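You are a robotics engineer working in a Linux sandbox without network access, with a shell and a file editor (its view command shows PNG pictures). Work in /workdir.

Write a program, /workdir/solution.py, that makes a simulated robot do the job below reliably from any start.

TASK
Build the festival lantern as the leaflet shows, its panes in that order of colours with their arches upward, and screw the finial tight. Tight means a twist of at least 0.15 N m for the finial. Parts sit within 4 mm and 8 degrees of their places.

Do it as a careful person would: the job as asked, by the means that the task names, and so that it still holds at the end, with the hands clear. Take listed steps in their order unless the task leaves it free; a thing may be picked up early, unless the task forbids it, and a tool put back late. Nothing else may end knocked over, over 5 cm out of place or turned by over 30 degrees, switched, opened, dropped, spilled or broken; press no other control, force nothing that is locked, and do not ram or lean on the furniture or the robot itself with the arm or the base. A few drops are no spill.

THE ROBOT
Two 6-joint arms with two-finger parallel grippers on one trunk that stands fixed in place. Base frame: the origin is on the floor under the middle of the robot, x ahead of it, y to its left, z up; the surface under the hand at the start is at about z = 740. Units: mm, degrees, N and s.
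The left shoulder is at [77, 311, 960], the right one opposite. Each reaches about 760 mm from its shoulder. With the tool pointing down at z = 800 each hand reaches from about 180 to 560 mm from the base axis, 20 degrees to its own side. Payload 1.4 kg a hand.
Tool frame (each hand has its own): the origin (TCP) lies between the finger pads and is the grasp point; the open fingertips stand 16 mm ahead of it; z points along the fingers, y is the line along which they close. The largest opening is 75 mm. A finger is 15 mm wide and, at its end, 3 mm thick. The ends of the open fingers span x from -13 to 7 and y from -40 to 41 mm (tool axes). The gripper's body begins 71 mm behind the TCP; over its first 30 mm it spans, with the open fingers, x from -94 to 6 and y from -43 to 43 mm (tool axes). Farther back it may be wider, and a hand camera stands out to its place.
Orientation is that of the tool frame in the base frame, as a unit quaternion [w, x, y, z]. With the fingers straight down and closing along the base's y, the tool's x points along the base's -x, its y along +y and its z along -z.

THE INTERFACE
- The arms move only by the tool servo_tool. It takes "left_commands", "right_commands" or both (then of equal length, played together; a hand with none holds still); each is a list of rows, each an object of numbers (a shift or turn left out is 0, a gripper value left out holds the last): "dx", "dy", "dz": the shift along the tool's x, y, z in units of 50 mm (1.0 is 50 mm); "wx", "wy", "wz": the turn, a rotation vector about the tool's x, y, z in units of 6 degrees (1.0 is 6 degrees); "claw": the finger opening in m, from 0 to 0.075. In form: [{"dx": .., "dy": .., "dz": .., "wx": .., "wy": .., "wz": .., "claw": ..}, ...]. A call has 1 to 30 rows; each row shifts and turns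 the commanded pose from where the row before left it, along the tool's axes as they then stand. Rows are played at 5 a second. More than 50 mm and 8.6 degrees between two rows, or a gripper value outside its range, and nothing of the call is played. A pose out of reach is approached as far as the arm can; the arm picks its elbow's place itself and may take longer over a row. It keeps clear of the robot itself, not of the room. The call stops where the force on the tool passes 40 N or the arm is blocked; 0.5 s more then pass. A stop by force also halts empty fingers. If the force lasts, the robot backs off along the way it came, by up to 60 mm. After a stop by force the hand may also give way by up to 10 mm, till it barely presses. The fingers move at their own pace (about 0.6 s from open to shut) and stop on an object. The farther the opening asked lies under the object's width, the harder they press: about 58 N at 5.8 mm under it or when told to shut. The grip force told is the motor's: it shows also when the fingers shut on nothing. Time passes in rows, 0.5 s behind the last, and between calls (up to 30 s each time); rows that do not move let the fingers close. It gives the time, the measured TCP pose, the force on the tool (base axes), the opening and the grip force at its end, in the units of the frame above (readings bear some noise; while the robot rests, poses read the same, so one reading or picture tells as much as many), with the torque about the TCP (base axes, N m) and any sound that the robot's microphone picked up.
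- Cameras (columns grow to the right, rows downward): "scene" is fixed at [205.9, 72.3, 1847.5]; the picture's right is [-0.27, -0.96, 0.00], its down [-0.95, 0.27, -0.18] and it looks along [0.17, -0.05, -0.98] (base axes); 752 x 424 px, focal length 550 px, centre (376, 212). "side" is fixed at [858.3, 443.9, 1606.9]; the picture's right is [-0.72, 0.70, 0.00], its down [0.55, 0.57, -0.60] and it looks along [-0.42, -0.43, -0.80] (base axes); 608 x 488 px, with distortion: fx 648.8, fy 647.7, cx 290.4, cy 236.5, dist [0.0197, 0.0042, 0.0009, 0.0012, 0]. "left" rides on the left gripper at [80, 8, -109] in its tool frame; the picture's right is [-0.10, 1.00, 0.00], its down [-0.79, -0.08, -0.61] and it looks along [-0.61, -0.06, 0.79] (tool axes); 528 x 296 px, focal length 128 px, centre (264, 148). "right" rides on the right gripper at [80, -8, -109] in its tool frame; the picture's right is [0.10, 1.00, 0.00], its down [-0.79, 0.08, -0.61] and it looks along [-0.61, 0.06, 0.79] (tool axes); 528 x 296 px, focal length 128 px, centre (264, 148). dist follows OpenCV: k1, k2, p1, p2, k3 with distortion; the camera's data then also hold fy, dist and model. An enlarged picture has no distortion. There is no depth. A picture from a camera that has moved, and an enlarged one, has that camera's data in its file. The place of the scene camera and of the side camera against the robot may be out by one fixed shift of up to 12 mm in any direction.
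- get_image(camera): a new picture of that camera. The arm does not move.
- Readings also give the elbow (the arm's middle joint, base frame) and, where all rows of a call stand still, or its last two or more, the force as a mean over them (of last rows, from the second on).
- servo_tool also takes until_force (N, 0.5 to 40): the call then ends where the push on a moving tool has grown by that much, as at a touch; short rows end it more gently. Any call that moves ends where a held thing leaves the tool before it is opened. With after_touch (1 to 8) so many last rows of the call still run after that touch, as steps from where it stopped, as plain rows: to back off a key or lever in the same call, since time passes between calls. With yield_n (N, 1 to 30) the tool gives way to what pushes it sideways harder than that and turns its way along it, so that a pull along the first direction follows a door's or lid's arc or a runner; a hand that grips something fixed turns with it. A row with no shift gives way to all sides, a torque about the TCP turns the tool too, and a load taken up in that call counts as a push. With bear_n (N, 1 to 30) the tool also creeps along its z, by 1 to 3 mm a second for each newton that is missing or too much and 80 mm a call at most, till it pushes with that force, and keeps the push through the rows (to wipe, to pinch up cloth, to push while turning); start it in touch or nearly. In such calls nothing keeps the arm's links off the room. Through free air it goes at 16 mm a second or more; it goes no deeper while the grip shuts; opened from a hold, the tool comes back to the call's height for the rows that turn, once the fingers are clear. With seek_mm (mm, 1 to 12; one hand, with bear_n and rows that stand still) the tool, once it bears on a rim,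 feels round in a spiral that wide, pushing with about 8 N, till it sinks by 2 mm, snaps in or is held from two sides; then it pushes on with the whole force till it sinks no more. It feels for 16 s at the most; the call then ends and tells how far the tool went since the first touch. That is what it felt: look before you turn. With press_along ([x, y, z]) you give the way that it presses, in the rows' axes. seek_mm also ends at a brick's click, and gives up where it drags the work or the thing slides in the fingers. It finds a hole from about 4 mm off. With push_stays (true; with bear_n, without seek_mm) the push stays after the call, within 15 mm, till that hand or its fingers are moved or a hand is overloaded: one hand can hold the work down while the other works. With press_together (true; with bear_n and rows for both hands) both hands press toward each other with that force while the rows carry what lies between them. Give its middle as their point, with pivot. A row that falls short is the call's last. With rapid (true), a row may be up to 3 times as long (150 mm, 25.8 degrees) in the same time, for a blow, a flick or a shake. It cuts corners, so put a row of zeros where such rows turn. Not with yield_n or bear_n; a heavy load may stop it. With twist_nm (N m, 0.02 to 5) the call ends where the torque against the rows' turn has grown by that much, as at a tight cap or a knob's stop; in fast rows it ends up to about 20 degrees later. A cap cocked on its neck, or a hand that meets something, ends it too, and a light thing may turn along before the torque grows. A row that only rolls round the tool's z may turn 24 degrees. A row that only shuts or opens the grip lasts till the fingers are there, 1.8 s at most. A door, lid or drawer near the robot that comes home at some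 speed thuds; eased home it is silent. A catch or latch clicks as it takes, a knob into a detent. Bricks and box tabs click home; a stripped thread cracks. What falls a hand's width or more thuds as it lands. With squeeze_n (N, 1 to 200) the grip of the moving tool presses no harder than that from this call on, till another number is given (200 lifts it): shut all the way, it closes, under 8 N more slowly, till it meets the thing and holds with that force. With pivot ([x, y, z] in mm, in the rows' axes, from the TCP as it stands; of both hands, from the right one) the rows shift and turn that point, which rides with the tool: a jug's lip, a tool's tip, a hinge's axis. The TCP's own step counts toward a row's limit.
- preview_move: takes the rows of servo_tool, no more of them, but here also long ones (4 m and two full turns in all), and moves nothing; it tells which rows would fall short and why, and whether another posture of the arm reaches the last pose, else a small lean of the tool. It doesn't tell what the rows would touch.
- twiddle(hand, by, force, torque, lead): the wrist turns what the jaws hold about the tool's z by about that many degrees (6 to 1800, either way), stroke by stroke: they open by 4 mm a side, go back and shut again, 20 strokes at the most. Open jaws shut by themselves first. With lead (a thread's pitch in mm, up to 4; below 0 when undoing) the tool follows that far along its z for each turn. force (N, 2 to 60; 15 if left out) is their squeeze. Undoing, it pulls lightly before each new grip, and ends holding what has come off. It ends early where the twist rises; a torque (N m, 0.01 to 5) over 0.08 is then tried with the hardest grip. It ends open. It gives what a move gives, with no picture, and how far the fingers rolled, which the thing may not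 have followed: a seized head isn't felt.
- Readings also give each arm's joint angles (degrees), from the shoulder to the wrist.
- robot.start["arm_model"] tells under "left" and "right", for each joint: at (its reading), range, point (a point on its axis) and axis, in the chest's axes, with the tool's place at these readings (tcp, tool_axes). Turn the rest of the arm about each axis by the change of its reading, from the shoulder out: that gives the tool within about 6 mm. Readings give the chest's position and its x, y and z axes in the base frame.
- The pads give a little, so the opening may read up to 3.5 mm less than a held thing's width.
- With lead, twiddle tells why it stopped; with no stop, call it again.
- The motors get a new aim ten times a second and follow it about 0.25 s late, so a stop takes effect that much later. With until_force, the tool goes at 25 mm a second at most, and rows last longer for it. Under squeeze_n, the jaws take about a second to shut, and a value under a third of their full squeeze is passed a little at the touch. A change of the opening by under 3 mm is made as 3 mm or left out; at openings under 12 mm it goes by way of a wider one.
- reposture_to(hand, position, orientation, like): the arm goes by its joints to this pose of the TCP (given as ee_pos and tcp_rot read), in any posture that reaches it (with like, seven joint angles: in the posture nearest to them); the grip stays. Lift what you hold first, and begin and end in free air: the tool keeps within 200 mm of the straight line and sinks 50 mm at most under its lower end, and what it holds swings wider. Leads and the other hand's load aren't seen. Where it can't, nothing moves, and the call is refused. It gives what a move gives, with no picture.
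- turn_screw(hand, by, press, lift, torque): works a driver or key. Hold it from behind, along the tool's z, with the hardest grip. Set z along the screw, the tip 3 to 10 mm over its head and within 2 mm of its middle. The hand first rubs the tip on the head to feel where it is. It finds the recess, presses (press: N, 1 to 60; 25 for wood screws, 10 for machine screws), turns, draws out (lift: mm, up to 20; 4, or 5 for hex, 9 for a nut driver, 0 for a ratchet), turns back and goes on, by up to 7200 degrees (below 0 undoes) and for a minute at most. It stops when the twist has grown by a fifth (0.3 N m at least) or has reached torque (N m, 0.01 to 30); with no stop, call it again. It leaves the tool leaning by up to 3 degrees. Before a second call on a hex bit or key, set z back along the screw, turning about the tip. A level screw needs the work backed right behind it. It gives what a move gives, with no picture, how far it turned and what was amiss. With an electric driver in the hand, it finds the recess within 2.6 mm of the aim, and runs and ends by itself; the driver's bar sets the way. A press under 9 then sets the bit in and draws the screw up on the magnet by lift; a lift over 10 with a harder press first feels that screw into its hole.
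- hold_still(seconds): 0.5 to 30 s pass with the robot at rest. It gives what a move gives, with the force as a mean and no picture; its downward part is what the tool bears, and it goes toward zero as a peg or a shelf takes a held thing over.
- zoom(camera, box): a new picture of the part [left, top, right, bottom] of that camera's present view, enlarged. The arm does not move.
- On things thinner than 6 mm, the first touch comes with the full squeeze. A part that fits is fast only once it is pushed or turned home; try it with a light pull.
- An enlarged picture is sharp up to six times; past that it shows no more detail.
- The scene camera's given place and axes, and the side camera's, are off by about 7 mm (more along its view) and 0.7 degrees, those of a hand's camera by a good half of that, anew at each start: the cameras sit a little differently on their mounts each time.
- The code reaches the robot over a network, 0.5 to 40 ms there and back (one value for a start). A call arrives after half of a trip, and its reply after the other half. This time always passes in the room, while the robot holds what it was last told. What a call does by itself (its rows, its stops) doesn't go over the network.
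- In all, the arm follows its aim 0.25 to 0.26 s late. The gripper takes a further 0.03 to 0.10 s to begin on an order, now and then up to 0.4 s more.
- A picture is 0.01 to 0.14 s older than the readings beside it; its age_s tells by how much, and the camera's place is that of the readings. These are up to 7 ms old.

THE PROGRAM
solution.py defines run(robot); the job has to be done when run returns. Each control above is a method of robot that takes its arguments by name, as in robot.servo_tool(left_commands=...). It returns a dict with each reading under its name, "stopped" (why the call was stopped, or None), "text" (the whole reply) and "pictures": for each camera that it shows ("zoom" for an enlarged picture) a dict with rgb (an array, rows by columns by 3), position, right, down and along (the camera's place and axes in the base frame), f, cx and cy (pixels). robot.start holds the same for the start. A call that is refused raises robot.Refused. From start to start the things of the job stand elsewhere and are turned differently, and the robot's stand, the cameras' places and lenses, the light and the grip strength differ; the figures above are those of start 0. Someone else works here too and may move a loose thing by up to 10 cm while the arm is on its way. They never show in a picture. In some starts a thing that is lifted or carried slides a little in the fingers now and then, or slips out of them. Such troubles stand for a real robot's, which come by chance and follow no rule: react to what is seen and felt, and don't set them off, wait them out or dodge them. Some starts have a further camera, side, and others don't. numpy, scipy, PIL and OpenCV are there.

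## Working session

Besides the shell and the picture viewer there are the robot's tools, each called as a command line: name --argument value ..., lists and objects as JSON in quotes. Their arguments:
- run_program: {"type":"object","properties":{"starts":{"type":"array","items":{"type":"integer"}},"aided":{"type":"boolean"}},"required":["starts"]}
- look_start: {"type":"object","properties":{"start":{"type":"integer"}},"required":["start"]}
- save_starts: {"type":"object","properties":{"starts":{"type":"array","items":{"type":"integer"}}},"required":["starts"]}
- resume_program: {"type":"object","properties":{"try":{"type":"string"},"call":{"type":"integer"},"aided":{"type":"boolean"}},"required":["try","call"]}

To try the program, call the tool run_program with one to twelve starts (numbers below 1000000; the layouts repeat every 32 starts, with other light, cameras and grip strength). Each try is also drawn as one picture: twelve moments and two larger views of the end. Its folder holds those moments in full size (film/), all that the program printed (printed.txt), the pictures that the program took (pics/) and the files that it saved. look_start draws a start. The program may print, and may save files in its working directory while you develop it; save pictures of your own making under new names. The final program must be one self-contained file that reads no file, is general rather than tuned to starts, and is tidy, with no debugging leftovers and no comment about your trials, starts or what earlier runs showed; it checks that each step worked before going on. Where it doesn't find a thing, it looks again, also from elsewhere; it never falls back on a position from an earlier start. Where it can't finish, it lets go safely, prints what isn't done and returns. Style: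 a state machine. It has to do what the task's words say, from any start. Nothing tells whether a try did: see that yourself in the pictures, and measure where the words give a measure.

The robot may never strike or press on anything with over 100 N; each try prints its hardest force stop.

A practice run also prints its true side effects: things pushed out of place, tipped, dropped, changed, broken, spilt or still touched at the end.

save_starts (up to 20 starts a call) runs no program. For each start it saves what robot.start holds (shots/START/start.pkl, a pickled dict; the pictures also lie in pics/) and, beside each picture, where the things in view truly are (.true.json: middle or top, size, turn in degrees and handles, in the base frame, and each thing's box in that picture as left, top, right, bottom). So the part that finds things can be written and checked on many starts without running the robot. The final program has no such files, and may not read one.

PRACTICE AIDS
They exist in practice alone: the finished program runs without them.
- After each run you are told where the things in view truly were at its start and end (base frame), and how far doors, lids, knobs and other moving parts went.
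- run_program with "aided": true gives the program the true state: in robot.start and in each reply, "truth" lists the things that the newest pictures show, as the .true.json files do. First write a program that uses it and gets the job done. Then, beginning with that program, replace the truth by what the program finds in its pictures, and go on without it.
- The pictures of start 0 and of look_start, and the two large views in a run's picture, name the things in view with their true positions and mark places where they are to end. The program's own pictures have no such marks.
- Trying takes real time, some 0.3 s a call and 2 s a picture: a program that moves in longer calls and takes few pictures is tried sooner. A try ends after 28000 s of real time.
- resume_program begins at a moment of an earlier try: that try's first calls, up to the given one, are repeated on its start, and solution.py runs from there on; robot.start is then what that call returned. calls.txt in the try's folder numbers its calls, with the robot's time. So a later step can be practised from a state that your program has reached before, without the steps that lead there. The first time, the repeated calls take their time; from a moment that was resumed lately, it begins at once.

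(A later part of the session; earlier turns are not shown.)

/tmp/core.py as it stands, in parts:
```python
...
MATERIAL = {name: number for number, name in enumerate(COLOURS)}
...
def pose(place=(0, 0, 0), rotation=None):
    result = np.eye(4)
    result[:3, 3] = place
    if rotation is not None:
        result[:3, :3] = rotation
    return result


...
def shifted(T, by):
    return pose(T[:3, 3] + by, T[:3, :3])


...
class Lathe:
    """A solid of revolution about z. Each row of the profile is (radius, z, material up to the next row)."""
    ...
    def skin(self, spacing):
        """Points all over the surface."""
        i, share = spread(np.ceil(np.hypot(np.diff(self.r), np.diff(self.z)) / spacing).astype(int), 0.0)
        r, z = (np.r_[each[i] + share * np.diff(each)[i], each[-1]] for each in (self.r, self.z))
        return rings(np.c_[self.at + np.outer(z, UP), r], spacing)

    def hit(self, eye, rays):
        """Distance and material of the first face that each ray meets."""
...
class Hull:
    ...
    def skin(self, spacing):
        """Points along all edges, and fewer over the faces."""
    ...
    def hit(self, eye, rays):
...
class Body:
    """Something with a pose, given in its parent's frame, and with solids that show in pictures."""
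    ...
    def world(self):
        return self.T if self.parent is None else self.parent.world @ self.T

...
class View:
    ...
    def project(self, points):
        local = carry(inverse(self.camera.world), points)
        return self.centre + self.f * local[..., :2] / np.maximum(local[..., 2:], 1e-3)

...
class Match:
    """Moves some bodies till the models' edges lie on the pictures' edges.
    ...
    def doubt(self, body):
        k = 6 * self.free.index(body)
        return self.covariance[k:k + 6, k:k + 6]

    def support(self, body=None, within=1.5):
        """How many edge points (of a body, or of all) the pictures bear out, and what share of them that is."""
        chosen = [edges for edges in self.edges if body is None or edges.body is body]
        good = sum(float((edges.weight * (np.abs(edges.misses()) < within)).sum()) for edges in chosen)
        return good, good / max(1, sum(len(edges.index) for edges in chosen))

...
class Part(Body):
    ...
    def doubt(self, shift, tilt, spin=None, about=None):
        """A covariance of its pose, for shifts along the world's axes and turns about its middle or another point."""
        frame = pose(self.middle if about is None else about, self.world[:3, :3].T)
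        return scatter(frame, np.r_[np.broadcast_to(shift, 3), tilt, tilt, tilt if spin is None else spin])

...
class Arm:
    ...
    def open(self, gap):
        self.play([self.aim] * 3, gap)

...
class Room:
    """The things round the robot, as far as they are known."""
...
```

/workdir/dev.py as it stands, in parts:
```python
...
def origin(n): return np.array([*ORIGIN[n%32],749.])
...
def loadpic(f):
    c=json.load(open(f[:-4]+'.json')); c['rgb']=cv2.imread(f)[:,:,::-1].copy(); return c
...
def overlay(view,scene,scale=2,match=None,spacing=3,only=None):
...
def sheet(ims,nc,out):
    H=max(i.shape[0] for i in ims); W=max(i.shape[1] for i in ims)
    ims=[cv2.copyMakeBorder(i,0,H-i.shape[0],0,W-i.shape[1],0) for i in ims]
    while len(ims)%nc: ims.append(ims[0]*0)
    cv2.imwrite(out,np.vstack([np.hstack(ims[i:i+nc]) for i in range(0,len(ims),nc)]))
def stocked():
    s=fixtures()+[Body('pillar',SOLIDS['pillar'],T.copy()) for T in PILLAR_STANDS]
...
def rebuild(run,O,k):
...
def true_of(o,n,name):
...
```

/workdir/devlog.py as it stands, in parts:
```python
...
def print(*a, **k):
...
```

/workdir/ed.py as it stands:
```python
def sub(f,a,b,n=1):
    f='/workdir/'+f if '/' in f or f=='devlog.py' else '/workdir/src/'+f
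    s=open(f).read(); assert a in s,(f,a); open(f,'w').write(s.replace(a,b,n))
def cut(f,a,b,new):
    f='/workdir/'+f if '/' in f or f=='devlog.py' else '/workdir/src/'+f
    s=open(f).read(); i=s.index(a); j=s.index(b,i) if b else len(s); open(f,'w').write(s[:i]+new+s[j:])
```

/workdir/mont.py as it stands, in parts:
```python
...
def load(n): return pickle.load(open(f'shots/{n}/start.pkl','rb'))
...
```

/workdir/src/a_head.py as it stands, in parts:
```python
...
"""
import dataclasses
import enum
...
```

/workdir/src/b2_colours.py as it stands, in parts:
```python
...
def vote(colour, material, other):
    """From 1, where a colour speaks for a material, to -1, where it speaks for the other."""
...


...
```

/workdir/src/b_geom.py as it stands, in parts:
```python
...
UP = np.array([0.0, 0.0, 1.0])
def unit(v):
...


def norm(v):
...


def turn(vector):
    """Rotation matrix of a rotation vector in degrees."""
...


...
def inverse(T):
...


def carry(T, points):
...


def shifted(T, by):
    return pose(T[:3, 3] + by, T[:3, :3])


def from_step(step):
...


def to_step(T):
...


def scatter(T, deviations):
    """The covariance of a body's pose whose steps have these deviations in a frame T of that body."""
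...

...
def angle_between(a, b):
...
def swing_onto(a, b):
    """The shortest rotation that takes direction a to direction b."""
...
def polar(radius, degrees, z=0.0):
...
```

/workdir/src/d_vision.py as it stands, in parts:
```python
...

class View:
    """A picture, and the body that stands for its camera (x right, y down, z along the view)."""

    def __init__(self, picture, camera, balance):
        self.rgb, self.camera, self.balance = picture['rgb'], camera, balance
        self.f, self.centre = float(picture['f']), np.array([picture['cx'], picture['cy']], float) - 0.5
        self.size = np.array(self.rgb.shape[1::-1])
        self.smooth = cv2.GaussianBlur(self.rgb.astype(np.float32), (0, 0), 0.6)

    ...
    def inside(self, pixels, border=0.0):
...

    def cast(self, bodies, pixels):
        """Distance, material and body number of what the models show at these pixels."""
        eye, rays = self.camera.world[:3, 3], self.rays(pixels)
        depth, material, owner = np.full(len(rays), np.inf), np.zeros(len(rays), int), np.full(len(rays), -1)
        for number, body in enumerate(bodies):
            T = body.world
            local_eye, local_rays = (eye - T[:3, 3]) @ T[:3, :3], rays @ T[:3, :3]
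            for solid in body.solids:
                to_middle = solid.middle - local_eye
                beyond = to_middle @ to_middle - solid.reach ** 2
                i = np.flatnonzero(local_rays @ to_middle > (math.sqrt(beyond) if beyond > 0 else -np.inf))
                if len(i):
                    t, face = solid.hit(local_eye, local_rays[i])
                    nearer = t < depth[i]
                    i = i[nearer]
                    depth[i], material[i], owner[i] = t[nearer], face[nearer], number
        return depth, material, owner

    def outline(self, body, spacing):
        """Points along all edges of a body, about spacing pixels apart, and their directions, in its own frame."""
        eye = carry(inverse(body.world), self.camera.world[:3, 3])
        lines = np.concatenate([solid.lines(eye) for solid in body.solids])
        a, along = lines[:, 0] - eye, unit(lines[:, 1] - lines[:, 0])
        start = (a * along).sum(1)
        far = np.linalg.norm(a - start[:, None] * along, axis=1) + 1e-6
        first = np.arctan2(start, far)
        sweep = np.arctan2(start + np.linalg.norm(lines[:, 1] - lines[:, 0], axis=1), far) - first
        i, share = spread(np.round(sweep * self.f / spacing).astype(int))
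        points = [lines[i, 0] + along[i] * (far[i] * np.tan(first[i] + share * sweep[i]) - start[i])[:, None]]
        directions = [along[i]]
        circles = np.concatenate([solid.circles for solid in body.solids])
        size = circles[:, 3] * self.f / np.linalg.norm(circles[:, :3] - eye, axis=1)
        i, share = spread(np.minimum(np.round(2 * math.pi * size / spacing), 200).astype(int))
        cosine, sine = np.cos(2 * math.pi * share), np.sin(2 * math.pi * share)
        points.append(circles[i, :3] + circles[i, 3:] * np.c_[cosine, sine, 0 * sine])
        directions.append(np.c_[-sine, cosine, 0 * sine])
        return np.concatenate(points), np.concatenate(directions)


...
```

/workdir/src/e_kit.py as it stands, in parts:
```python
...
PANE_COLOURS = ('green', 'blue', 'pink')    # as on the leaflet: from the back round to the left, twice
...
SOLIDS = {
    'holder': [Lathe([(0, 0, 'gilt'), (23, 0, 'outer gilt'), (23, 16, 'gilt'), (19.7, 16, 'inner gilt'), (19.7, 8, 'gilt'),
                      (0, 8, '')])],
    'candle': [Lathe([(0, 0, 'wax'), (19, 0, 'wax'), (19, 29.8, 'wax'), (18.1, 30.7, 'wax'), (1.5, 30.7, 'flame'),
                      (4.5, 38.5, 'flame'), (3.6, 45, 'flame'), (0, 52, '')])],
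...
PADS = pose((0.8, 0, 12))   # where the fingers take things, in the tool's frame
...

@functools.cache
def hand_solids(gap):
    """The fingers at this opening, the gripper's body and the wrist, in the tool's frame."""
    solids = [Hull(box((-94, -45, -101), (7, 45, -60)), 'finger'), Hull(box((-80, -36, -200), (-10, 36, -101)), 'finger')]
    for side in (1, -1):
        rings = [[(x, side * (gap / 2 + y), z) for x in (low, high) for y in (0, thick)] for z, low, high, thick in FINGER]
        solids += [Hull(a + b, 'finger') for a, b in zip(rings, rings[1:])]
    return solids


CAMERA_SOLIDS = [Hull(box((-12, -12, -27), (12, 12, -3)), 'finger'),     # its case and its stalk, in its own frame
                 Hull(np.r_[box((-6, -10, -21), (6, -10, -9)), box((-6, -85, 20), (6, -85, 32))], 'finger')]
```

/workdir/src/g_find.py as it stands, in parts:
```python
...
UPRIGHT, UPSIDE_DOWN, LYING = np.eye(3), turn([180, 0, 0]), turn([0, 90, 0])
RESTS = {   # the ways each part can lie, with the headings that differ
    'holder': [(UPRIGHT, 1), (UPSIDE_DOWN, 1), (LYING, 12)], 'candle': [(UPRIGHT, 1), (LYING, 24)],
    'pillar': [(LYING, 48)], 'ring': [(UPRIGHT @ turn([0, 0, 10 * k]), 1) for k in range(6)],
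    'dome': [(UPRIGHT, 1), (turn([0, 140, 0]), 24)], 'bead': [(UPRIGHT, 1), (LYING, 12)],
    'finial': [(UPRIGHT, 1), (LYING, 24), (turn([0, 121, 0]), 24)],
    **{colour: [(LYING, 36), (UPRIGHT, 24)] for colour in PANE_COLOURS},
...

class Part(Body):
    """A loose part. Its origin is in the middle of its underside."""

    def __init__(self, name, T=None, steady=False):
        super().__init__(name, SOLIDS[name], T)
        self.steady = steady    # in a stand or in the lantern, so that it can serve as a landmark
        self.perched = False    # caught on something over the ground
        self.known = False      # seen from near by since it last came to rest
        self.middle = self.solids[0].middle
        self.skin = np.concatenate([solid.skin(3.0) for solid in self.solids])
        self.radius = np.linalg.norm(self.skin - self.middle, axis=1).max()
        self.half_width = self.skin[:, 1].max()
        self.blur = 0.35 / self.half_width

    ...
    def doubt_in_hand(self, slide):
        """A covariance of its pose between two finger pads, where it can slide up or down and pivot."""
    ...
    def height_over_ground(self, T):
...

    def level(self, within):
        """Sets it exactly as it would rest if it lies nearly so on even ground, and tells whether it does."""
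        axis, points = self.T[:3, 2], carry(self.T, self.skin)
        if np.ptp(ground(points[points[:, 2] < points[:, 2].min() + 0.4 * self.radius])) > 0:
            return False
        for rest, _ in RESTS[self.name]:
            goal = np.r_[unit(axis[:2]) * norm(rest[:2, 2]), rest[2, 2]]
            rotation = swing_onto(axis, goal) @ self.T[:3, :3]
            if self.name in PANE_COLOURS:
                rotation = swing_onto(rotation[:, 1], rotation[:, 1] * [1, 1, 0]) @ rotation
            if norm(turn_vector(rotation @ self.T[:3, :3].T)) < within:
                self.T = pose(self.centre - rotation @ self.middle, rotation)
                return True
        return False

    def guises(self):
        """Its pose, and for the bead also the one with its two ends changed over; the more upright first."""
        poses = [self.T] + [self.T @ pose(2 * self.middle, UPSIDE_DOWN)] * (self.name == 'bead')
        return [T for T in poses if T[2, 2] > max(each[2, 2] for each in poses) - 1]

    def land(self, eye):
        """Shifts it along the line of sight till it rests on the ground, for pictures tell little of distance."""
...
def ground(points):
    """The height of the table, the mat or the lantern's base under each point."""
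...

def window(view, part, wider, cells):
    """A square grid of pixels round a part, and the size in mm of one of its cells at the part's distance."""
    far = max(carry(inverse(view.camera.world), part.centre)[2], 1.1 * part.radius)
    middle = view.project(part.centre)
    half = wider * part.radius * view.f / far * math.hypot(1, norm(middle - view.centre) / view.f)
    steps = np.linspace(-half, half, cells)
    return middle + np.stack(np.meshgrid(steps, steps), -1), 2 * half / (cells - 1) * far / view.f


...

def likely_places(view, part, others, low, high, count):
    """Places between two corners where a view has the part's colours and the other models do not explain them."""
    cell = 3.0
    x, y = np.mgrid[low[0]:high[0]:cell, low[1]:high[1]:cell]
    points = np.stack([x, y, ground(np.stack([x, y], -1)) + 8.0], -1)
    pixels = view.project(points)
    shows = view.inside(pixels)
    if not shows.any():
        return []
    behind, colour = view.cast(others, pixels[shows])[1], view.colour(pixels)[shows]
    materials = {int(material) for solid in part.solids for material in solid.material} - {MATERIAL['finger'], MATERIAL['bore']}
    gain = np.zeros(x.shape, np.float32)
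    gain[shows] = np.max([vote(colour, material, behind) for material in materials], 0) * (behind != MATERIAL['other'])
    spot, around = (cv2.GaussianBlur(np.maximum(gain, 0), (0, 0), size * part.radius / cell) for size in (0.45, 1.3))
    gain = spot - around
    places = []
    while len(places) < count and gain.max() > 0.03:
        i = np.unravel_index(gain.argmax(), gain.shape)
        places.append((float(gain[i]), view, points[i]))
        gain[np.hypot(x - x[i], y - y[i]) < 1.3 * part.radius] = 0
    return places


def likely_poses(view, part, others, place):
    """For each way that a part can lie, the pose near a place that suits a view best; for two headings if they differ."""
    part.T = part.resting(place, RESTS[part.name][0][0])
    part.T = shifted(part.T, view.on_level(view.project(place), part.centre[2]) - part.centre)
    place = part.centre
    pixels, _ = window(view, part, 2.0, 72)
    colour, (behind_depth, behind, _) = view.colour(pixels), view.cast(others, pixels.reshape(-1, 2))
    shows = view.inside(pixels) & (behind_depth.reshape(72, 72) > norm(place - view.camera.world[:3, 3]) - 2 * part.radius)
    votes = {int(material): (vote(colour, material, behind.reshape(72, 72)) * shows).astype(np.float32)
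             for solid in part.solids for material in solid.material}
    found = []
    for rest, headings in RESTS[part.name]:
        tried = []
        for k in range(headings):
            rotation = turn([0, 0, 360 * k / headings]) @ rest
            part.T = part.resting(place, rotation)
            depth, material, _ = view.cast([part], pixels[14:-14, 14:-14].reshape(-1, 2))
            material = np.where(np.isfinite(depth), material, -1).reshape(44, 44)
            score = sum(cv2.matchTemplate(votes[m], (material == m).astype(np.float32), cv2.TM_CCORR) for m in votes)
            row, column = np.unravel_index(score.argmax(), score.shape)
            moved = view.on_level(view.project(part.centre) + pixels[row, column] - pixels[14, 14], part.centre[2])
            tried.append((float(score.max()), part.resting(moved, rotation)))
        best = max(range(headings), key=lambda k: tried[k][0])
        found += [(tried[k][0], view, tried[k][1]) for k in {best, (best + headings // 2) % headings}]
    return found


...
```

```bash
cd /workdir && cat > h3.py <<'E'
from dev import *
ims=[]; S={}
for n,js in ((32,(3,12)),(35,(3,8)),(39,(4,8)),(41,(3,8,12,16,20,30))):
    run=f'034_start{n}'; O=pickle.load(open(f'runs/{run}/obs.pkl','rb'))
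    ks=[k for k,o in enumerate(O) if [o['parts'][i][0] for i in o['free']]==['holder']]
    for j in js:
        k=ks[j]; o=O[k]; vs,scene,parts=rebuild(run,O,k); p=parts[o['free'][0]]; t=true_of(o,n,'holder')
        p.T=pose(p.T[:3,3]); p.T=shifted(p.T,t[0]['c']-p.centre)
        m=Match(vs[1:],scene,{p:p.doubt((1.2,1.2,1),1.5)},[7,5,4],[p],3.)
        im=overlay(vs[1],scene,2,m,4,[p]); c=(vs[1].project(p.centre)*2); ims.append(cv2.getRectSubPix(im,(390,390),tuple(map(float,c))))
sheet(ims,4,'v/a.png')
E
python3 h3.py
```

```text
(no output)
```

View /workdir/v/a.png

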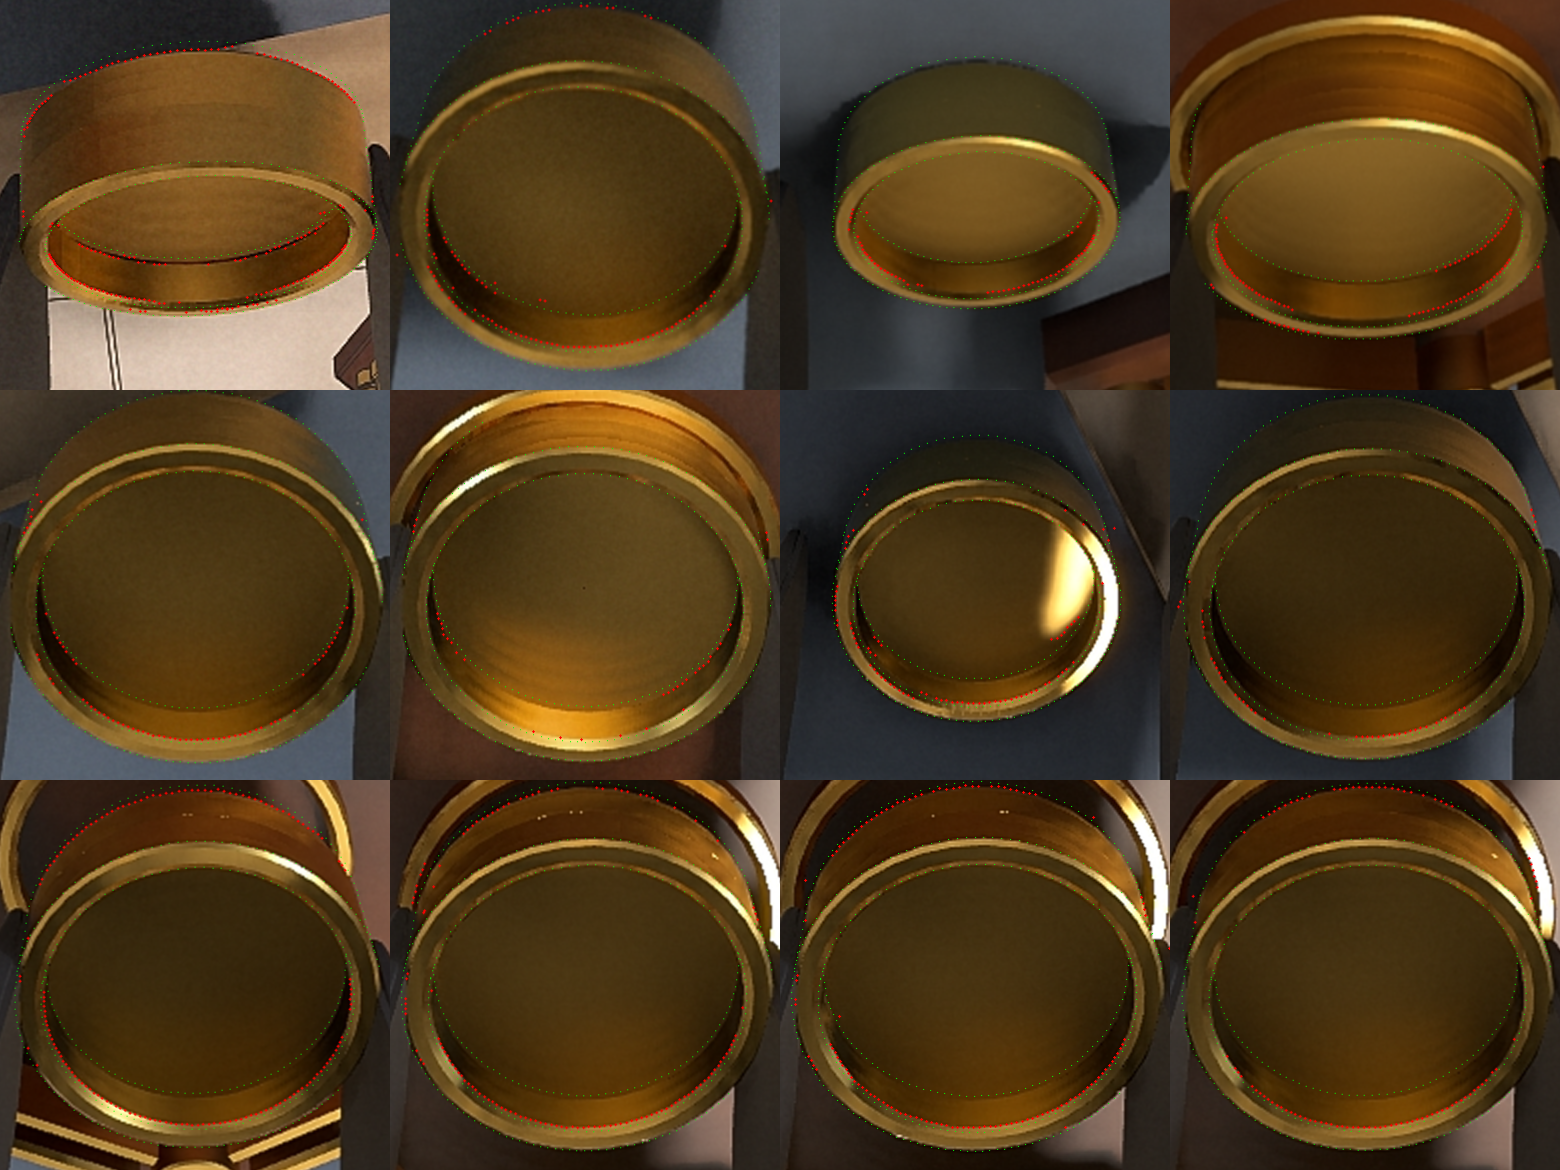

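```bash
cd /workdir && cat > h4.py <<'E'
from dev import *
from multiprocessing import Pool
D=[]
for n in (32,34,35,39,41,43):
    run=f'034_start{n}'; O=pickle.load(open(f'runs/{run}/obs.pkl','rb'))
    ks=[k for k,o in enumerate(O) if [o['parts'][i][0] for i in o['free']]==['holder']]
    for k in ks[:24:(2 if n!=32 else 3)]:
        o=O[k]; vs,scene,parts=rebuild(run,O,k); p=parts[o['free'][0]]; t=true_of(o,n,'holder')
        if t and t[0]['tilt']<2: D.append((n,vs[1:2],scene,p,t[0]['c']))
def one(a):
    R,b0,b1,b2,ri,zf,H=a; out=[]
    for n,vs,scene,p,c in D:
        p.solids=[Lathe([(0,0,'gilt'),(R-b0,0,'outer gilt'),(R,b0,'outer gilt'),(R,H-b1,'gilt'),(R-b1,H,'gilt'),(ri+b2,H,'gilt'),(ri,H-b2,'inner gilt'),(ri,zf,'gilt'),(0,zf,'')])]
        p.T=pose(c-p.middle); m=Match(vs,scene,{p:p.doubt((1.2,1.2,1),1.5)},[7,5,4],[p]); out.append([n,*(p.centre-c),*m.support(p),m.support(p,.8)[1]])
    return np.array(out)
if __name__=='__main__':
    x=np.array([23,.8,.8,.8,19.5,8,16]); P=Pool(2); best=one(x)[:,6].mean()
    for step in (.3,.2):
        for i in range(7):
            c=[x+np.eye(7)[i]*s*step for s in(1,-1)]; r=[o[:,6].mean() for o in P.map(one,c)]
            if max(r)>best: best=max(r); x=c[int(np.argmax(r))]
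        print(x,best)
    o=one(x)
    for n in np.unique(o[:,0]): q=o[o[:,0]==n]; print(n,np.sqrt((q[:,1:4]**2).mean(0)),q[:,4].mean().round(),np.percentile(q[:,5],[0,50]))
E
time python3 h4.py
```

```text
[23.   0.5  0.5  1.1 19.5  8.3 15.7] 0.6460130553697528
[23.   0.3  0.5  0.9 19.5  8.5 15.7] 0.654212163010615
32.0 [0.48 0.5  0.36] 160.0 [0.69 0.73]
34.0 [0.57 0.22 0.11] 157.0 [0.72 0.79]
35.0 [0.41 0.35 0.27] 170.0 [0.77 0.88]
39.0 [0.68 0.55 0.22] 141.0 [0.66 0.69]
41.0 [0.39 0.59 0.24] 135.0 [0.58 0.6 ]
43.0 [0.85 0.52 0.26] 150.0 [0.62 0.66]
real	0m15.802s
user	0m27.074s
sys	0m0.218s
```

```bash
cd /workdir && cp -r src src_034 && python3 - <<'E'
from ed import *
cut('e_kit.py',"    'holder': [","    'candle'","""    'holder': [Lathe([(0, 0, 'gilt'), (22.5, 0, 'outer gilt'), (23, 0.5, 'outer gilt'), (23, 15.2, 'gilt'), (22.4, 15.8, 'gilt'),
                      (20.4, 15.8, 'gilt'), (19.5, 14.9, 'inner gilt'), (19.5, 8.3, 'gilt'), (0, 8.3, '')])],
""")
# ---- vision
cut('d_vision.py',"    def cast(self, bodies, pixels):","    def outline(",'''    def cast(self, bodies, pixels):
        return cast(bodies, self.camera.world[:3, 3], self.rays(pixels))

    def kept(self):
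        """This view, with a camera that stays where the picture was taken."""
        view = copy.copy(self)
        view.camera = Body('camera', T=self.camera.world)
        return view

''')
sub('d_vision.py',"class View:",'''def cast(bodies, eye, rays):
    """Distance, material and body number of what the models show along these rays."""
    depth, material, owner = np.full(len(rays), np.inf), np.zeros(len(rays), int), np.full(len(rays), -1)
    for number, body in enumerate(bodies):
        T = body.world
        local_eye, local_rays = (eye - T[:3, 3]) @ T[:3, :3], rays @ T[:3, :3]
        for solid in body.solids:
            to_middle = solid.middle - local_eye
            beyond = to_middle @ to_middle - solid.reach ** 2
            i = np.flatnonzero(local_rays @ to_middle > (math.sqrt(beyond) if beyond > 0 else -np.inf))
            if len(i):
                t, face = solid.hit(local_eye, local_rays[i])
                nearer = t < depth[i]
                i = i[nearer]
                depth[i], material[i], owner[i] = t[nearer], face[nearer], number
    return depth, material, owner


class View:''')
sub('a_head.py',"import dataclasses","import copy\nimport dataclasses")
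sub('b_geom.py',"def shifted(T, by):",'''def carry_each(poses, points):
    """Points as each of many poses carries them."""
    return poses[:, None, :3, 3] + points @ poses[:, :3, :3].swapaxes(1, 2)


def poses_of(places, rotations):
    poses = np.tile(np.eye(4), (len(places), 1, 1))
    poses[:, :3, 3], poses[:, :3, :3] = places, rotations
    return poses


def turns_of(vectors):
    return Rotation.from_rotvec(vectors, degrees=True).as_matrix()


def shifted(T, by):''')
# ---- finding
cut('g_find.py',"RESTS = {","class Part(",'''RESTS = {   # the ways each part can lie on even ground
    'holder': [UPRIGHT, UPSIDE_DOWN, LYING], 'candle': [UPRIGHT, LYING], 'pillar': [LYING], 'ring': [UPRIGHT],
    'dome': [UPRIGHT, turn([0, 140, 0])], 'bead': [UPRIGHT, LYING], 'finial': [UPRIGHT, LYING, turn([0, 121, 0])],
    **{colour: [LYING] for colour in PANE_COLOURS},
}
DIRECTIONS = np.array([polar(math.sqrt(1 - z * z), 137.508 * k, z) for k, z in enumerate(np.linspace(-0.993, 0.993, 140))])
RANDOM = np.random.default_rng(0)


''')
sub('g_find.py',"""        self.perched = False    # caught on something over the ground
        self.known = False      # seen from near by since it last came to rest
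""","""        self.known = steady     # seen from near by since it last came to rest
        self.perched = False    # not lying as it would on even ground
""")
sub('g_find.py',"        self.half_width = ","        self.corners = self.skin[np.unique((self.skin @ DIRECTIONS.T).argmax(0))]\n        self.half_width = ")
sub('g_find.py',"for rest, _ in RESTS[self.name]:","for rest in RESTS[self.name]:")
cut('g_find.py',"def window(view","def likely_places(",'''def window(view, centre, radius, cells):
    """A square grid of pixels over what lies within a radius of a point, and the size in mm of one of its cells there."""
    far = max(carry(inverse(view.camera.world), centre)[2], radius)
    middle = view.project(centre)
    half = radius * view.f / far * math.hypot(1, norm(middle - view.centre) / view.f)
    steps = np.linspace(-half, half, cells)
    return middle + np.stack(np.meshgrid(steps, steps), -1), 2 * half / (cells - 1) * far / view.f


def evidence(views, part, others, cells=72):
    """How much of a part's area in the views (in mm²) looks like it rather than like what lies behind; and that area."""
    good = area = 0.0
    for view in views:
        pixels, cell = window(view, part.centre, 1.12 * part.radius, cells)
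        pixels = pixels[view.inside(pixels)]
        depth, material, _ = view.cast([part], pixels)
        pixels, material, depth = (each[np.isfinite(depth)] for each in (pixels, material, depth))
        behind_depth, behind, _ = view.cast(others, pixels)
        shows = (depth < behind_depth) & (material != behind)
        if shows.any():
            good += float(vote(view.colour(pixels[shows][None])[0], material[shows], behind[shows]).sum()) * cell ** 2
            area += int(shows.sum()) * cell ** 2
    return good, area


def borne_out(part, match, views, others):
    """Whether the views show a part where a match has put it: by its edges, or by fewer of them and its colours."""
    if match.shows(part):
        return True
    good, area = evidence(views, part, others)
    return match.support(part)[1] > 0.2 and good > 0.6 * max(area, 50.0)


def belied(part, view, others):
    """Whether a view shows the background where it ought to show a part."""
    good, area = evidence([view], part, others, 40)
    scale = view.f / norm(part.centre - view.camera.world[:3, 3])
    return area > max(700.0, 120 / scale ** 2) and good < -0.3 * area


''')
sub('g_find.py',"def likely_places(view, part, others, low, high, count):\n    \"\"\"Places between two corners where","def likely_places(view, part, others):\n    \"\"\"Places on the table where")
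sub('g_find.py',"np.mgrid[low[0]:high[0]:cell, low[1]:high[1]:cell]","np.mgrid[-240:340:cell, -700:480:cell]")
sub('g_find.py',"while len(places) < count and","while len(places) < 4 and")
cut('g_find.py',"def likely_poses(",None,'''@functools.cache
def aspects(name):
    """For each of the DIRECTIONS: points that show on a part from there, their materials, and the area that they cover."""
    part, found = Part(name), []
    square = 2 * (np.outer(np.arange(2500) + 0.5, [0.7548777, 0.5698403]) % 1) - 1
    for direction in DIRECTIONS:
        eye = part.middle + 600 * direction
        rays = unit(part.middle + part.radius * square @ swing_onto(UP, direction)[:, :2].T - eye)
        depth, material, _ = cast([part], eye, rays)
        hits = np.flatnonzero(np.isfinite(depth))
        i = np.resize(hits, 96)
        found.append((eye + depth[i, None] * rays[i], material[i], 4 * part.radius ** 2 * len(hits) / len(rays)))
    return [np.array(each) for each in zip(*found)]


class Clues:
    """How far the colours round a place in a view speak for each material of a part, rather than for the other things."""

    CELLS = 120

    def __init__(self, view, part, others, place, reach):
        self.view, self.part, self.eye = view, part, view.camera.world[:3, 3]
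        self.far = norm(place - self.eye)
        pixels, _ = window(view, place, reach, self.CELLS)
        self.corner, self.cell = pixels[0, 0], pixels[0, 1, 0] - pixels[0, 0, 0]
        self.depth, behind = (each.reshape(self.CELLS, -1) for each in view.cast(others, pixels.reshape(-1, 2))[:2])
        colour, shows = view.colour(pixels), view.inside(pixels)
        shows[[0, -1]] = shows[:, [0, -1]] = False
        self.votes = np.zeros((len(MATERIAL), self.CELLS, self.CELLS))
        for material in np.unique(aspects(part.name)[1]):
            self.votes[material] = cv2.GaussianBlur(vote(colour, material, behind), (0, 0), 0.6) * shows

    def score(self, poses):
        """For each of many poses, the area (in mm²) that speaks for it less the area that speaks against it."""
        points, materials, areas = aspects(self.part.name)
        eyes = np.einsum('nji,nj->ni', poses[:, :3, :3], self.eye - poses[:, :3, 3]) - self.part.middle
        k = (eyes @ DIRECTIONS.T).argmax(1)
        points = carry_each(poses, points[k])
        column, row = np.clip(np.rint((self.view.project(points) - self.corner) / self.cell), 0, self.CELLS - 1).astype(int).T
        shows = np.linalg.norm(points - self.eye, axis=2) < self.depth[row.T, column.T] + 2
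        return (self.votes[materials[k], row.T, column.T] * shows).mean(1) * areas[k] * self.far ** 2 / (eyes ** 2).sum(1)


def varied(poses, doubt, count):
    """So many poses at random round each of these, with this covariance."""
    steps = RANDOM.multivariate_normal(np.zeros(6), doubt, len(poses) * count)
    return np.repeat(poses, count, 0) @ poses_of(steps[:, :3], turns_of(steps[:, 3:]))


def heights(part, poses):
    """How high a part is over the ground at each of many poses."""
    corners = carry_each(poses, part.corners)
    return (corners[..., 2] - ground(corners)).min(1)


def climb(clues, part, poses, doubt):
    """Varies the most promising of many poses till they suit the clues. Gives the best few that differ, with their scores."""
    def scores(poses):
        height = heights(part, poses) * (part.parent is None)
        poses[:, 2, 3] -= np.minimum(height, 0)
        return sum(each.score(poses) for each in clues) / len(clues) * (1 - np.clip(height, 0, 12) / 120)

    flip = pose(2 * part.middle, UPSIDE_DOWN) if part.parent is None else np.eye(4)
    score = scores(poses)
    for k, share in enumerate(np.geomspace(1, 0.1, 14)):
        best = np.argsort(-score)[:64]
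        poses = poses[best]
        if k == 6:
            poses[40:] = poses[:24] @ flip
        tries = varied(poses, share ** 2 * doubt, 12)
        tries[::12] = poses
        score = scores(tries).reshape(-1, 12)
        poses, score = tries[12 * np.arange(len(poses)) + score.argmax(1)], score.max(1)
    found = []
    for i in np.argsort(-score)[:40]:
        if score[i] > 0.7 * score.max() > 0 and not any(part.alike(poses[i], T) for _, T in found):
            found.append((float(score[i]), poses[i]))
    return found[:5]


def likely_poses(views, part, others, place, spread, guesses=()):
    """The poses, with their scores, in which a part may rest within spread of a place."""
    count, rests = 1500, RESTS[part.name]
    rotations = np.r_[turns_of(RANDOM.uniform(0, 360, (count, 1)) * UP) @ np.resize(rests, (count, 3, 3)),
                      Rotation.from_quat(RANDOM.normal(size=(count, 4))).as_matrix()]
    poses = poses_of(place + RANDOM.normal(0, spread / 2, (2 * count, 3)) - rotations @ part.middle, rotations)
    poses[:, 2, 3] -= heights(part, poses)
    doubt = scatter(pose(part.middle), [1.5 + part.radius / 18] * 3 + [10] * 3)
    if len(guesses):
        poses = np.r_[poses, guesses, varied(np.array(guesses), doubt, 200)]
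    clues = [Clues(view, part, others, place, part.radius + 1.3 * spread) for view in views]
    return climb(clues, part, poses, doubt)


def settle(views, part, others, loose=()):
    """Matches a resting part to views, freely and then as on even ground. Keeps the better; gives how well it is borne out."""
    def match(shift, tilt, searches):
        if len(views) == 1 and abs(part.height_over_ground(part.T)) < 4:
            part.land(views[0].camera.world[:3, 3])
        free = {part: part.doubt(shift, tilt, 8), **{view.camera: [0.5, 0.5, 0.5, 0.1, 0.1, 0.1] for view in loose}}
        return Match(views, others + [part], free, searches, [part] + others[:4] * bool(loose), 3.0)

    def score(match):
        (good, area), edges = evidence(views, part, others, 110), match.support(part, 2.0)[1]
        least = max(0.35 * area, min(0.25 * part.radius, 0.6 * part.half_width) * part.radius)
        unusual = part.name == 'holder' and part.T[2, 2] < 0.8
        return good * math.sqrt(edges) * (good > least and edges > 0.35) * (0.8 if unusual else 1.0)

    match((3, 3, 2), 6, [10, 7])
    best = (score(match((2, 2, 1.5), 5, [5, 4])), part.T, True)
    if part.level(20 if len(views) == 1 else 6) and abs(part.height_over_ground(part.T)) < 4:
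        match((2, 2, 0.5), 0.2, [7, 5])
        best = max(best, (1.12 * score(match((1, 1, 0.3), 0.2, [4])), part.T, False), key=lambda each: each[0])
    return best


def keep_best(part, candidates, others):
    """Gives a part the best of some poses, each with the views that suggest it. Tells whether any is borne out."""
    best = (0.0, part.T, part.perched)
    for views, part.T in candidates:
        best = max(best, settle(views, part, others, views[1:]), key=lambda each: each[0])
    _, part.T, part.perched = best
    return best[0] > 0


def find_near(views, part, others, guesses=()):
    """Works out how a part rests near where it is thought to be, from views of that place. Tells whether it is there."""
    poses = likely_poses(views, part, others, part.centre, 22, [part.T, *guesses])
    return keep_best(part, [(views, T) for T in [part.T] + [T for _, T in poses]], others)


def find_part(views, part, others, ruled_out=()):
    """Searches views of the table for a part, except at some places. Sets its pose and tells whether it was found."""
    places, poses = list(ruled_out), []
    for _, _, place in sorted((each for view in views for each in likely_places(view, part, others)), key=lambda each: -each[0]):
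        if len(places) < 6 + len(ruled_out) and all(norm((place - other)[:2]) > 0.6 * part.radius for other in places):
            places.append(place)
            view = min(views, key=lambda view: np.abs(view.project(place) / view.size - 0.5).max())
            poses += [(score, [view], T) for score, T in likely_poses([view], part, others, place, 0.3 * part.radius + 4)[:3]]
    return keep_best(part, [each[1:] for each in sorted(poses, key=lambda each: -each[0])[:8]], others)


def find_in_hand(views, part, others, before):
    """Works out how a part has slid in the fingers since it had a pose there. Tells whether the views bear that out."""
    hand, guesses = part.parent.world, [part.T]
    poses = varied(np.array([hand @ before]), part.doubt_in_hand(9), 1500)
    clues = [Clues(view, part, others, part.centre, part.radius + 25) for view in views]
    guesses += [part.pinched(inverse(hand) @ T, before) for _, T in climb(clues, part, poses, part.doubt_in_hand(3))]
    best = (0.0, guesses[0])
    for T in guesses:
        part.T = T
        count, edges = Match(views, others + [part], {part: part.doubt_in_hand(3)}, [11, 7, 4], [part]).support(within=2.0)
        good, area = evidence(views, part, others)
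        if good > 0.35 * area and edges > 0.4 and count > 10:
            best = max(best, (good * edges * (1.15 if T is guesses[0] else 1), part.T), key=lambda pair: pair[0])
    part.T = best[1]
    return best[0] > 0
''')
sub('g_find.py',"    def level(self, within):",'''    def alike(self, A, B):
        """Whether it lies about the same way at two poses."""
        across = abs(A[:3, 0] @ B[:3, 0]) if self.name in PANE_COLOURS else 1.0
        return norm(carry(A - B, self.middle)) < 7 and min(A[:3, 2] @ B[:3, 2], across) > 0.94

    @staticmethod
    def pinched(T, nominal):
        """The pose nearest to T that flat pads allow a part which they could hold at a nominal pose; in the tool's frame."""
        nominal = inverse(PADS) @ nominal
        return PADS @ from_step(to_step(inverse(PADS) @ T @ inverse(nominal)) * [1, 0, 1, 0, 1, 0]) @ nominal

    def level(self, within):''')
E
cat > t_find.py <<'E'
from dev import *
def truth(n):
    d={}
    for cam in ('scene','side','left','right'):
        for t in json.load(open(f'shots/{n%32}/pics/000_{cam}.true.json'))['things']: d[t['name'].split()[-1]]=np.array(t['centre'])-origin(n)
    return d
S=pickle.load(open('s006.pkl','rb'))
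def one(n):
    d=f'runs/006_start{n}/pics/'; P=[loadpic(d+f) for f in('004_scene.png','006_zoom.png','007_zoom.png','008_zoom.png')]; t=time.time()
    cam=Body('cam',T=S[n][0]); bal=S[n][1]; vs=[View(p,cam,bal) for p in P]; scene=stocked(); old=dict(S[n][2])
    L=Room(pose(origin(n)),S[n][3]).leaflet; scene.append(L); out=f'{n} '; tr=truth(n)
    for k in('dome','ring','candle','holder','bead','finial'):
        p=Part(k); t=time.time(); ok=find_part(vs[1:],p,scene)
        if ok:
            scene.append(p)
            out+=f'{k} {norm(p.centre-tr.get(k,carry(old[k],p.middle))):.0f} t{angle_between(p.T[:3,2],UP):.0f}/{angle_between(old[k][:3,2],UP):.0f}{"P"*p.perched} {time.time()-t:.0f}s; '
        else: out+=k+' MISSING; '
    ims=[]
    for p in scene[17:]:
        v=min(vs[1:],key=lambda v:np.abs((v.project(p.centre)-v.size/2)/v.size).max()); c=v.project(p.centre); s=50/(p.radius*v.f/norm(p.centre-cam.T[:3,3]))
        ims.append(cv2.getRectSubPix(overlay(v,scene,s,only=[p],spacing=2/s),(120,120),tuple(map(float,(c+.5)*s))))
    return out,ims+[ims[0]*0]*(6-len(ims))
if __name__=='__main__':
    from multiprocessing import Pool
    N=[32,33,34,35,38,39,40,41]; R=Pool(2).map(one,N); print('\n'.join(r[0] for r in R)); sheet(sum([r[1] for r in R],[]),12,'v/a.png')
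E
export OMP_NUM_THREADS=1 OPENBLAS_NUM_THREADS=1; time python3 t_find.py 2>&1 | tail -12 | cut -c1-220
```

```text
32 dome 1 t1/1P 2s; ring 1 t180/0P 1s; candle 1 t0/0 2s; holder 3 t2/2P 2s; bead 0 t0/0 2s; finial 0 t90/90 2s; 
33 dome 1 t1/1P 2s; ring 8 t0/0P 1s; candle 1 t17/17P 2s; holder 8 t23/5P 2s; bead 4 t29/0P 2s; finial 11 t0/90 2s; 
34 dome 1 t6/6P 2s; ring 8 t180/0P 1s; candle 0 t17/17P 2s; holder 8 t20/0P 2s; bead 4 t40/0P 2s; finial 7 t90/0 2s; 
35 dome 8 t6/6P 2s; ring 23 t161/0P 1s; candle 12 t141/23P 2s; holder 8 t22/0P 2s; bead 3 t24/3P 2s; finial 0 t121/121 2s; 
38 dome 7 t8/8P 2s; ring 21 t168/0P 1s; candle 0 t0/0 2s; holder 3 t17/15P 2s; bead 7 t0/90 2s; finial 0 t90/90 2s; 
39 dome 1 t1/1P 2s; ring 9 t0/0P 1s; candle 0 t1/0P 2s; holder 5 t5/4P 2s; bead 4 t31/5P 2s; finial 0 t90/90 2s; 
40 dome 1 t1/0P 2s; ring 17 t1/0P 1s; candle 0 t0/0 2s; holder 5 t12/13P 2s; bead 0 t0/0 2s; finial 5 t68/90P 2s; 
41 dome 1 t1/1P 2s; ring 8 t0/0P 1s; candle 1 t22/21P 2s; holder 10 t26/0P 2s; bead 0 t90/90 2s; finial 0 t90/90 2s; 
real	0m43.970s
user	1m23.877s
sys	0m1.490s
```

```bash
cd /workdir && python3 - <<'E'
from ed import *
sub('g_find.py',"""        poses[:, 2, 3] -= np.minimum(height, 0)
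        return sum(each.score(poses) for each in clues) / len(clues) * (1 - np.clip(height, 0, 12) / 120)
""","""        afloat = np.maximum(height, 0) * (len(clues) > 1)
        poses[:, 2, 3] += afloat - height
        return sum(each.score(poses) for each in clues) / len(clues) * (1 - np.minimum(afloat, 12) / 120)
""")
sub('g_find.py',"if len(views) == 1 and abs(part.height_over_ground(part.T)) < 4:","if len(views) == 1:")
sub('g_find.py',"part.level(20 if len(views) == 1 else 6) and abs(part.height_over_ground(part.T)) < 4:","part.level(45 if len(views) == 1 else 8) and (len(views) == 1 or abs(part.height_over_ground(part.T)) < 4):")
sub('g_find.py',"for the bead also the one","for the bead and the ring also the one")
sub('g_find.py',"(self.name == 'bead')","(self.name in ('bead', 'ring'))")
sub('g_find.py',"    _, part.T, part.perched = best\n","    _, part.T, part.perched = best\n    part.T = part.guises()[0]\n")
sub('g_find.py',"""        for rest in RESTS[self.name]:
            goal""","""        for rest in sorted(RESTS[self.name], key=lambda rest: abs(math.acos(rest[2, 2]) - math.acos(np.clip(axis[2], -1, 1)))):
            goal""")
sub('g_find.py',"'ring': [UPRIGHT],","'ring': [UPRIGHT, UPSIDE_DOWN],\n   ")
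sub('g_find.py',"'bead': [UPRIGHT, LYING],","'bead': [UPRIGHT, LYING, UPSIDE_DOWN],")
E
export OMP_NUM_THREADS=1 OPENBLAS_NUM_THREADS=1; time python3 t_find.py 2>&1 | tail -12 | cut -c1-220
```

```text
32 dome 1 t1/1P 2s; ring 0 t0/0 1s; candle 1 t0/0 2s; holder 2 t1/2P 2s; bead 0 t0/0 2s; finial 0 t90/90 2s; 
33 dome 1 t1/1P 2s; ring 3 t0/0P 1s; candle 1 t16/17P 2s; holder 8 t23/5P 2s; bead 0 t0/0 2s; finial 11 t0/90 2s; 
34 dome 1 t6/6P 2s; ring 0 t0/0 2s; candle 0 t17/17P 2s; holder 0 t0/0 2s; bead 0 t0/0 2s; finial 7 t90/0 2s; 
35 dome 1 t6/6P 2s; ring 0 t0/0 2s; candle 1 t23/23P 2s; holder 6 t15/0P 2s; bead 2 t24/3P 2s; finial 0 t121/121 2s; 
38 dome 0 t8/8P 2s; ring 7 t1/0P 1s; candle 0 t0/0 2s; holder 5 t17/15P 2s; bead 6 t0/90 2s; finial 0 t90/90 2s; 
39 dome 1 t1/1P 2s; ring 0 t0/0 2s; candle 0 t0/0P 2s; holder 7 t13/4P 2s; bead 3 t26/5P 2s; finial 0 t90/90 2s; 
40 dome 1 t1/0P 2s; ring 0 t0/0 2s; candle 0 t0/0 2s; holder 5 t13/13P 2s; bead 0 t0/0 2s; finial 3 t80/90P 2s; 
41 dome 1 t1/1P 2s; ring 0 t0/0 1s; candle 1 t21/21P 2s; holder 0 t0/0 2s; bead 0 t90/90 2s; finial 0 t90/90 2s; 
real	0m44.890s
user	1m26.048s
sys	0m1.504s
```

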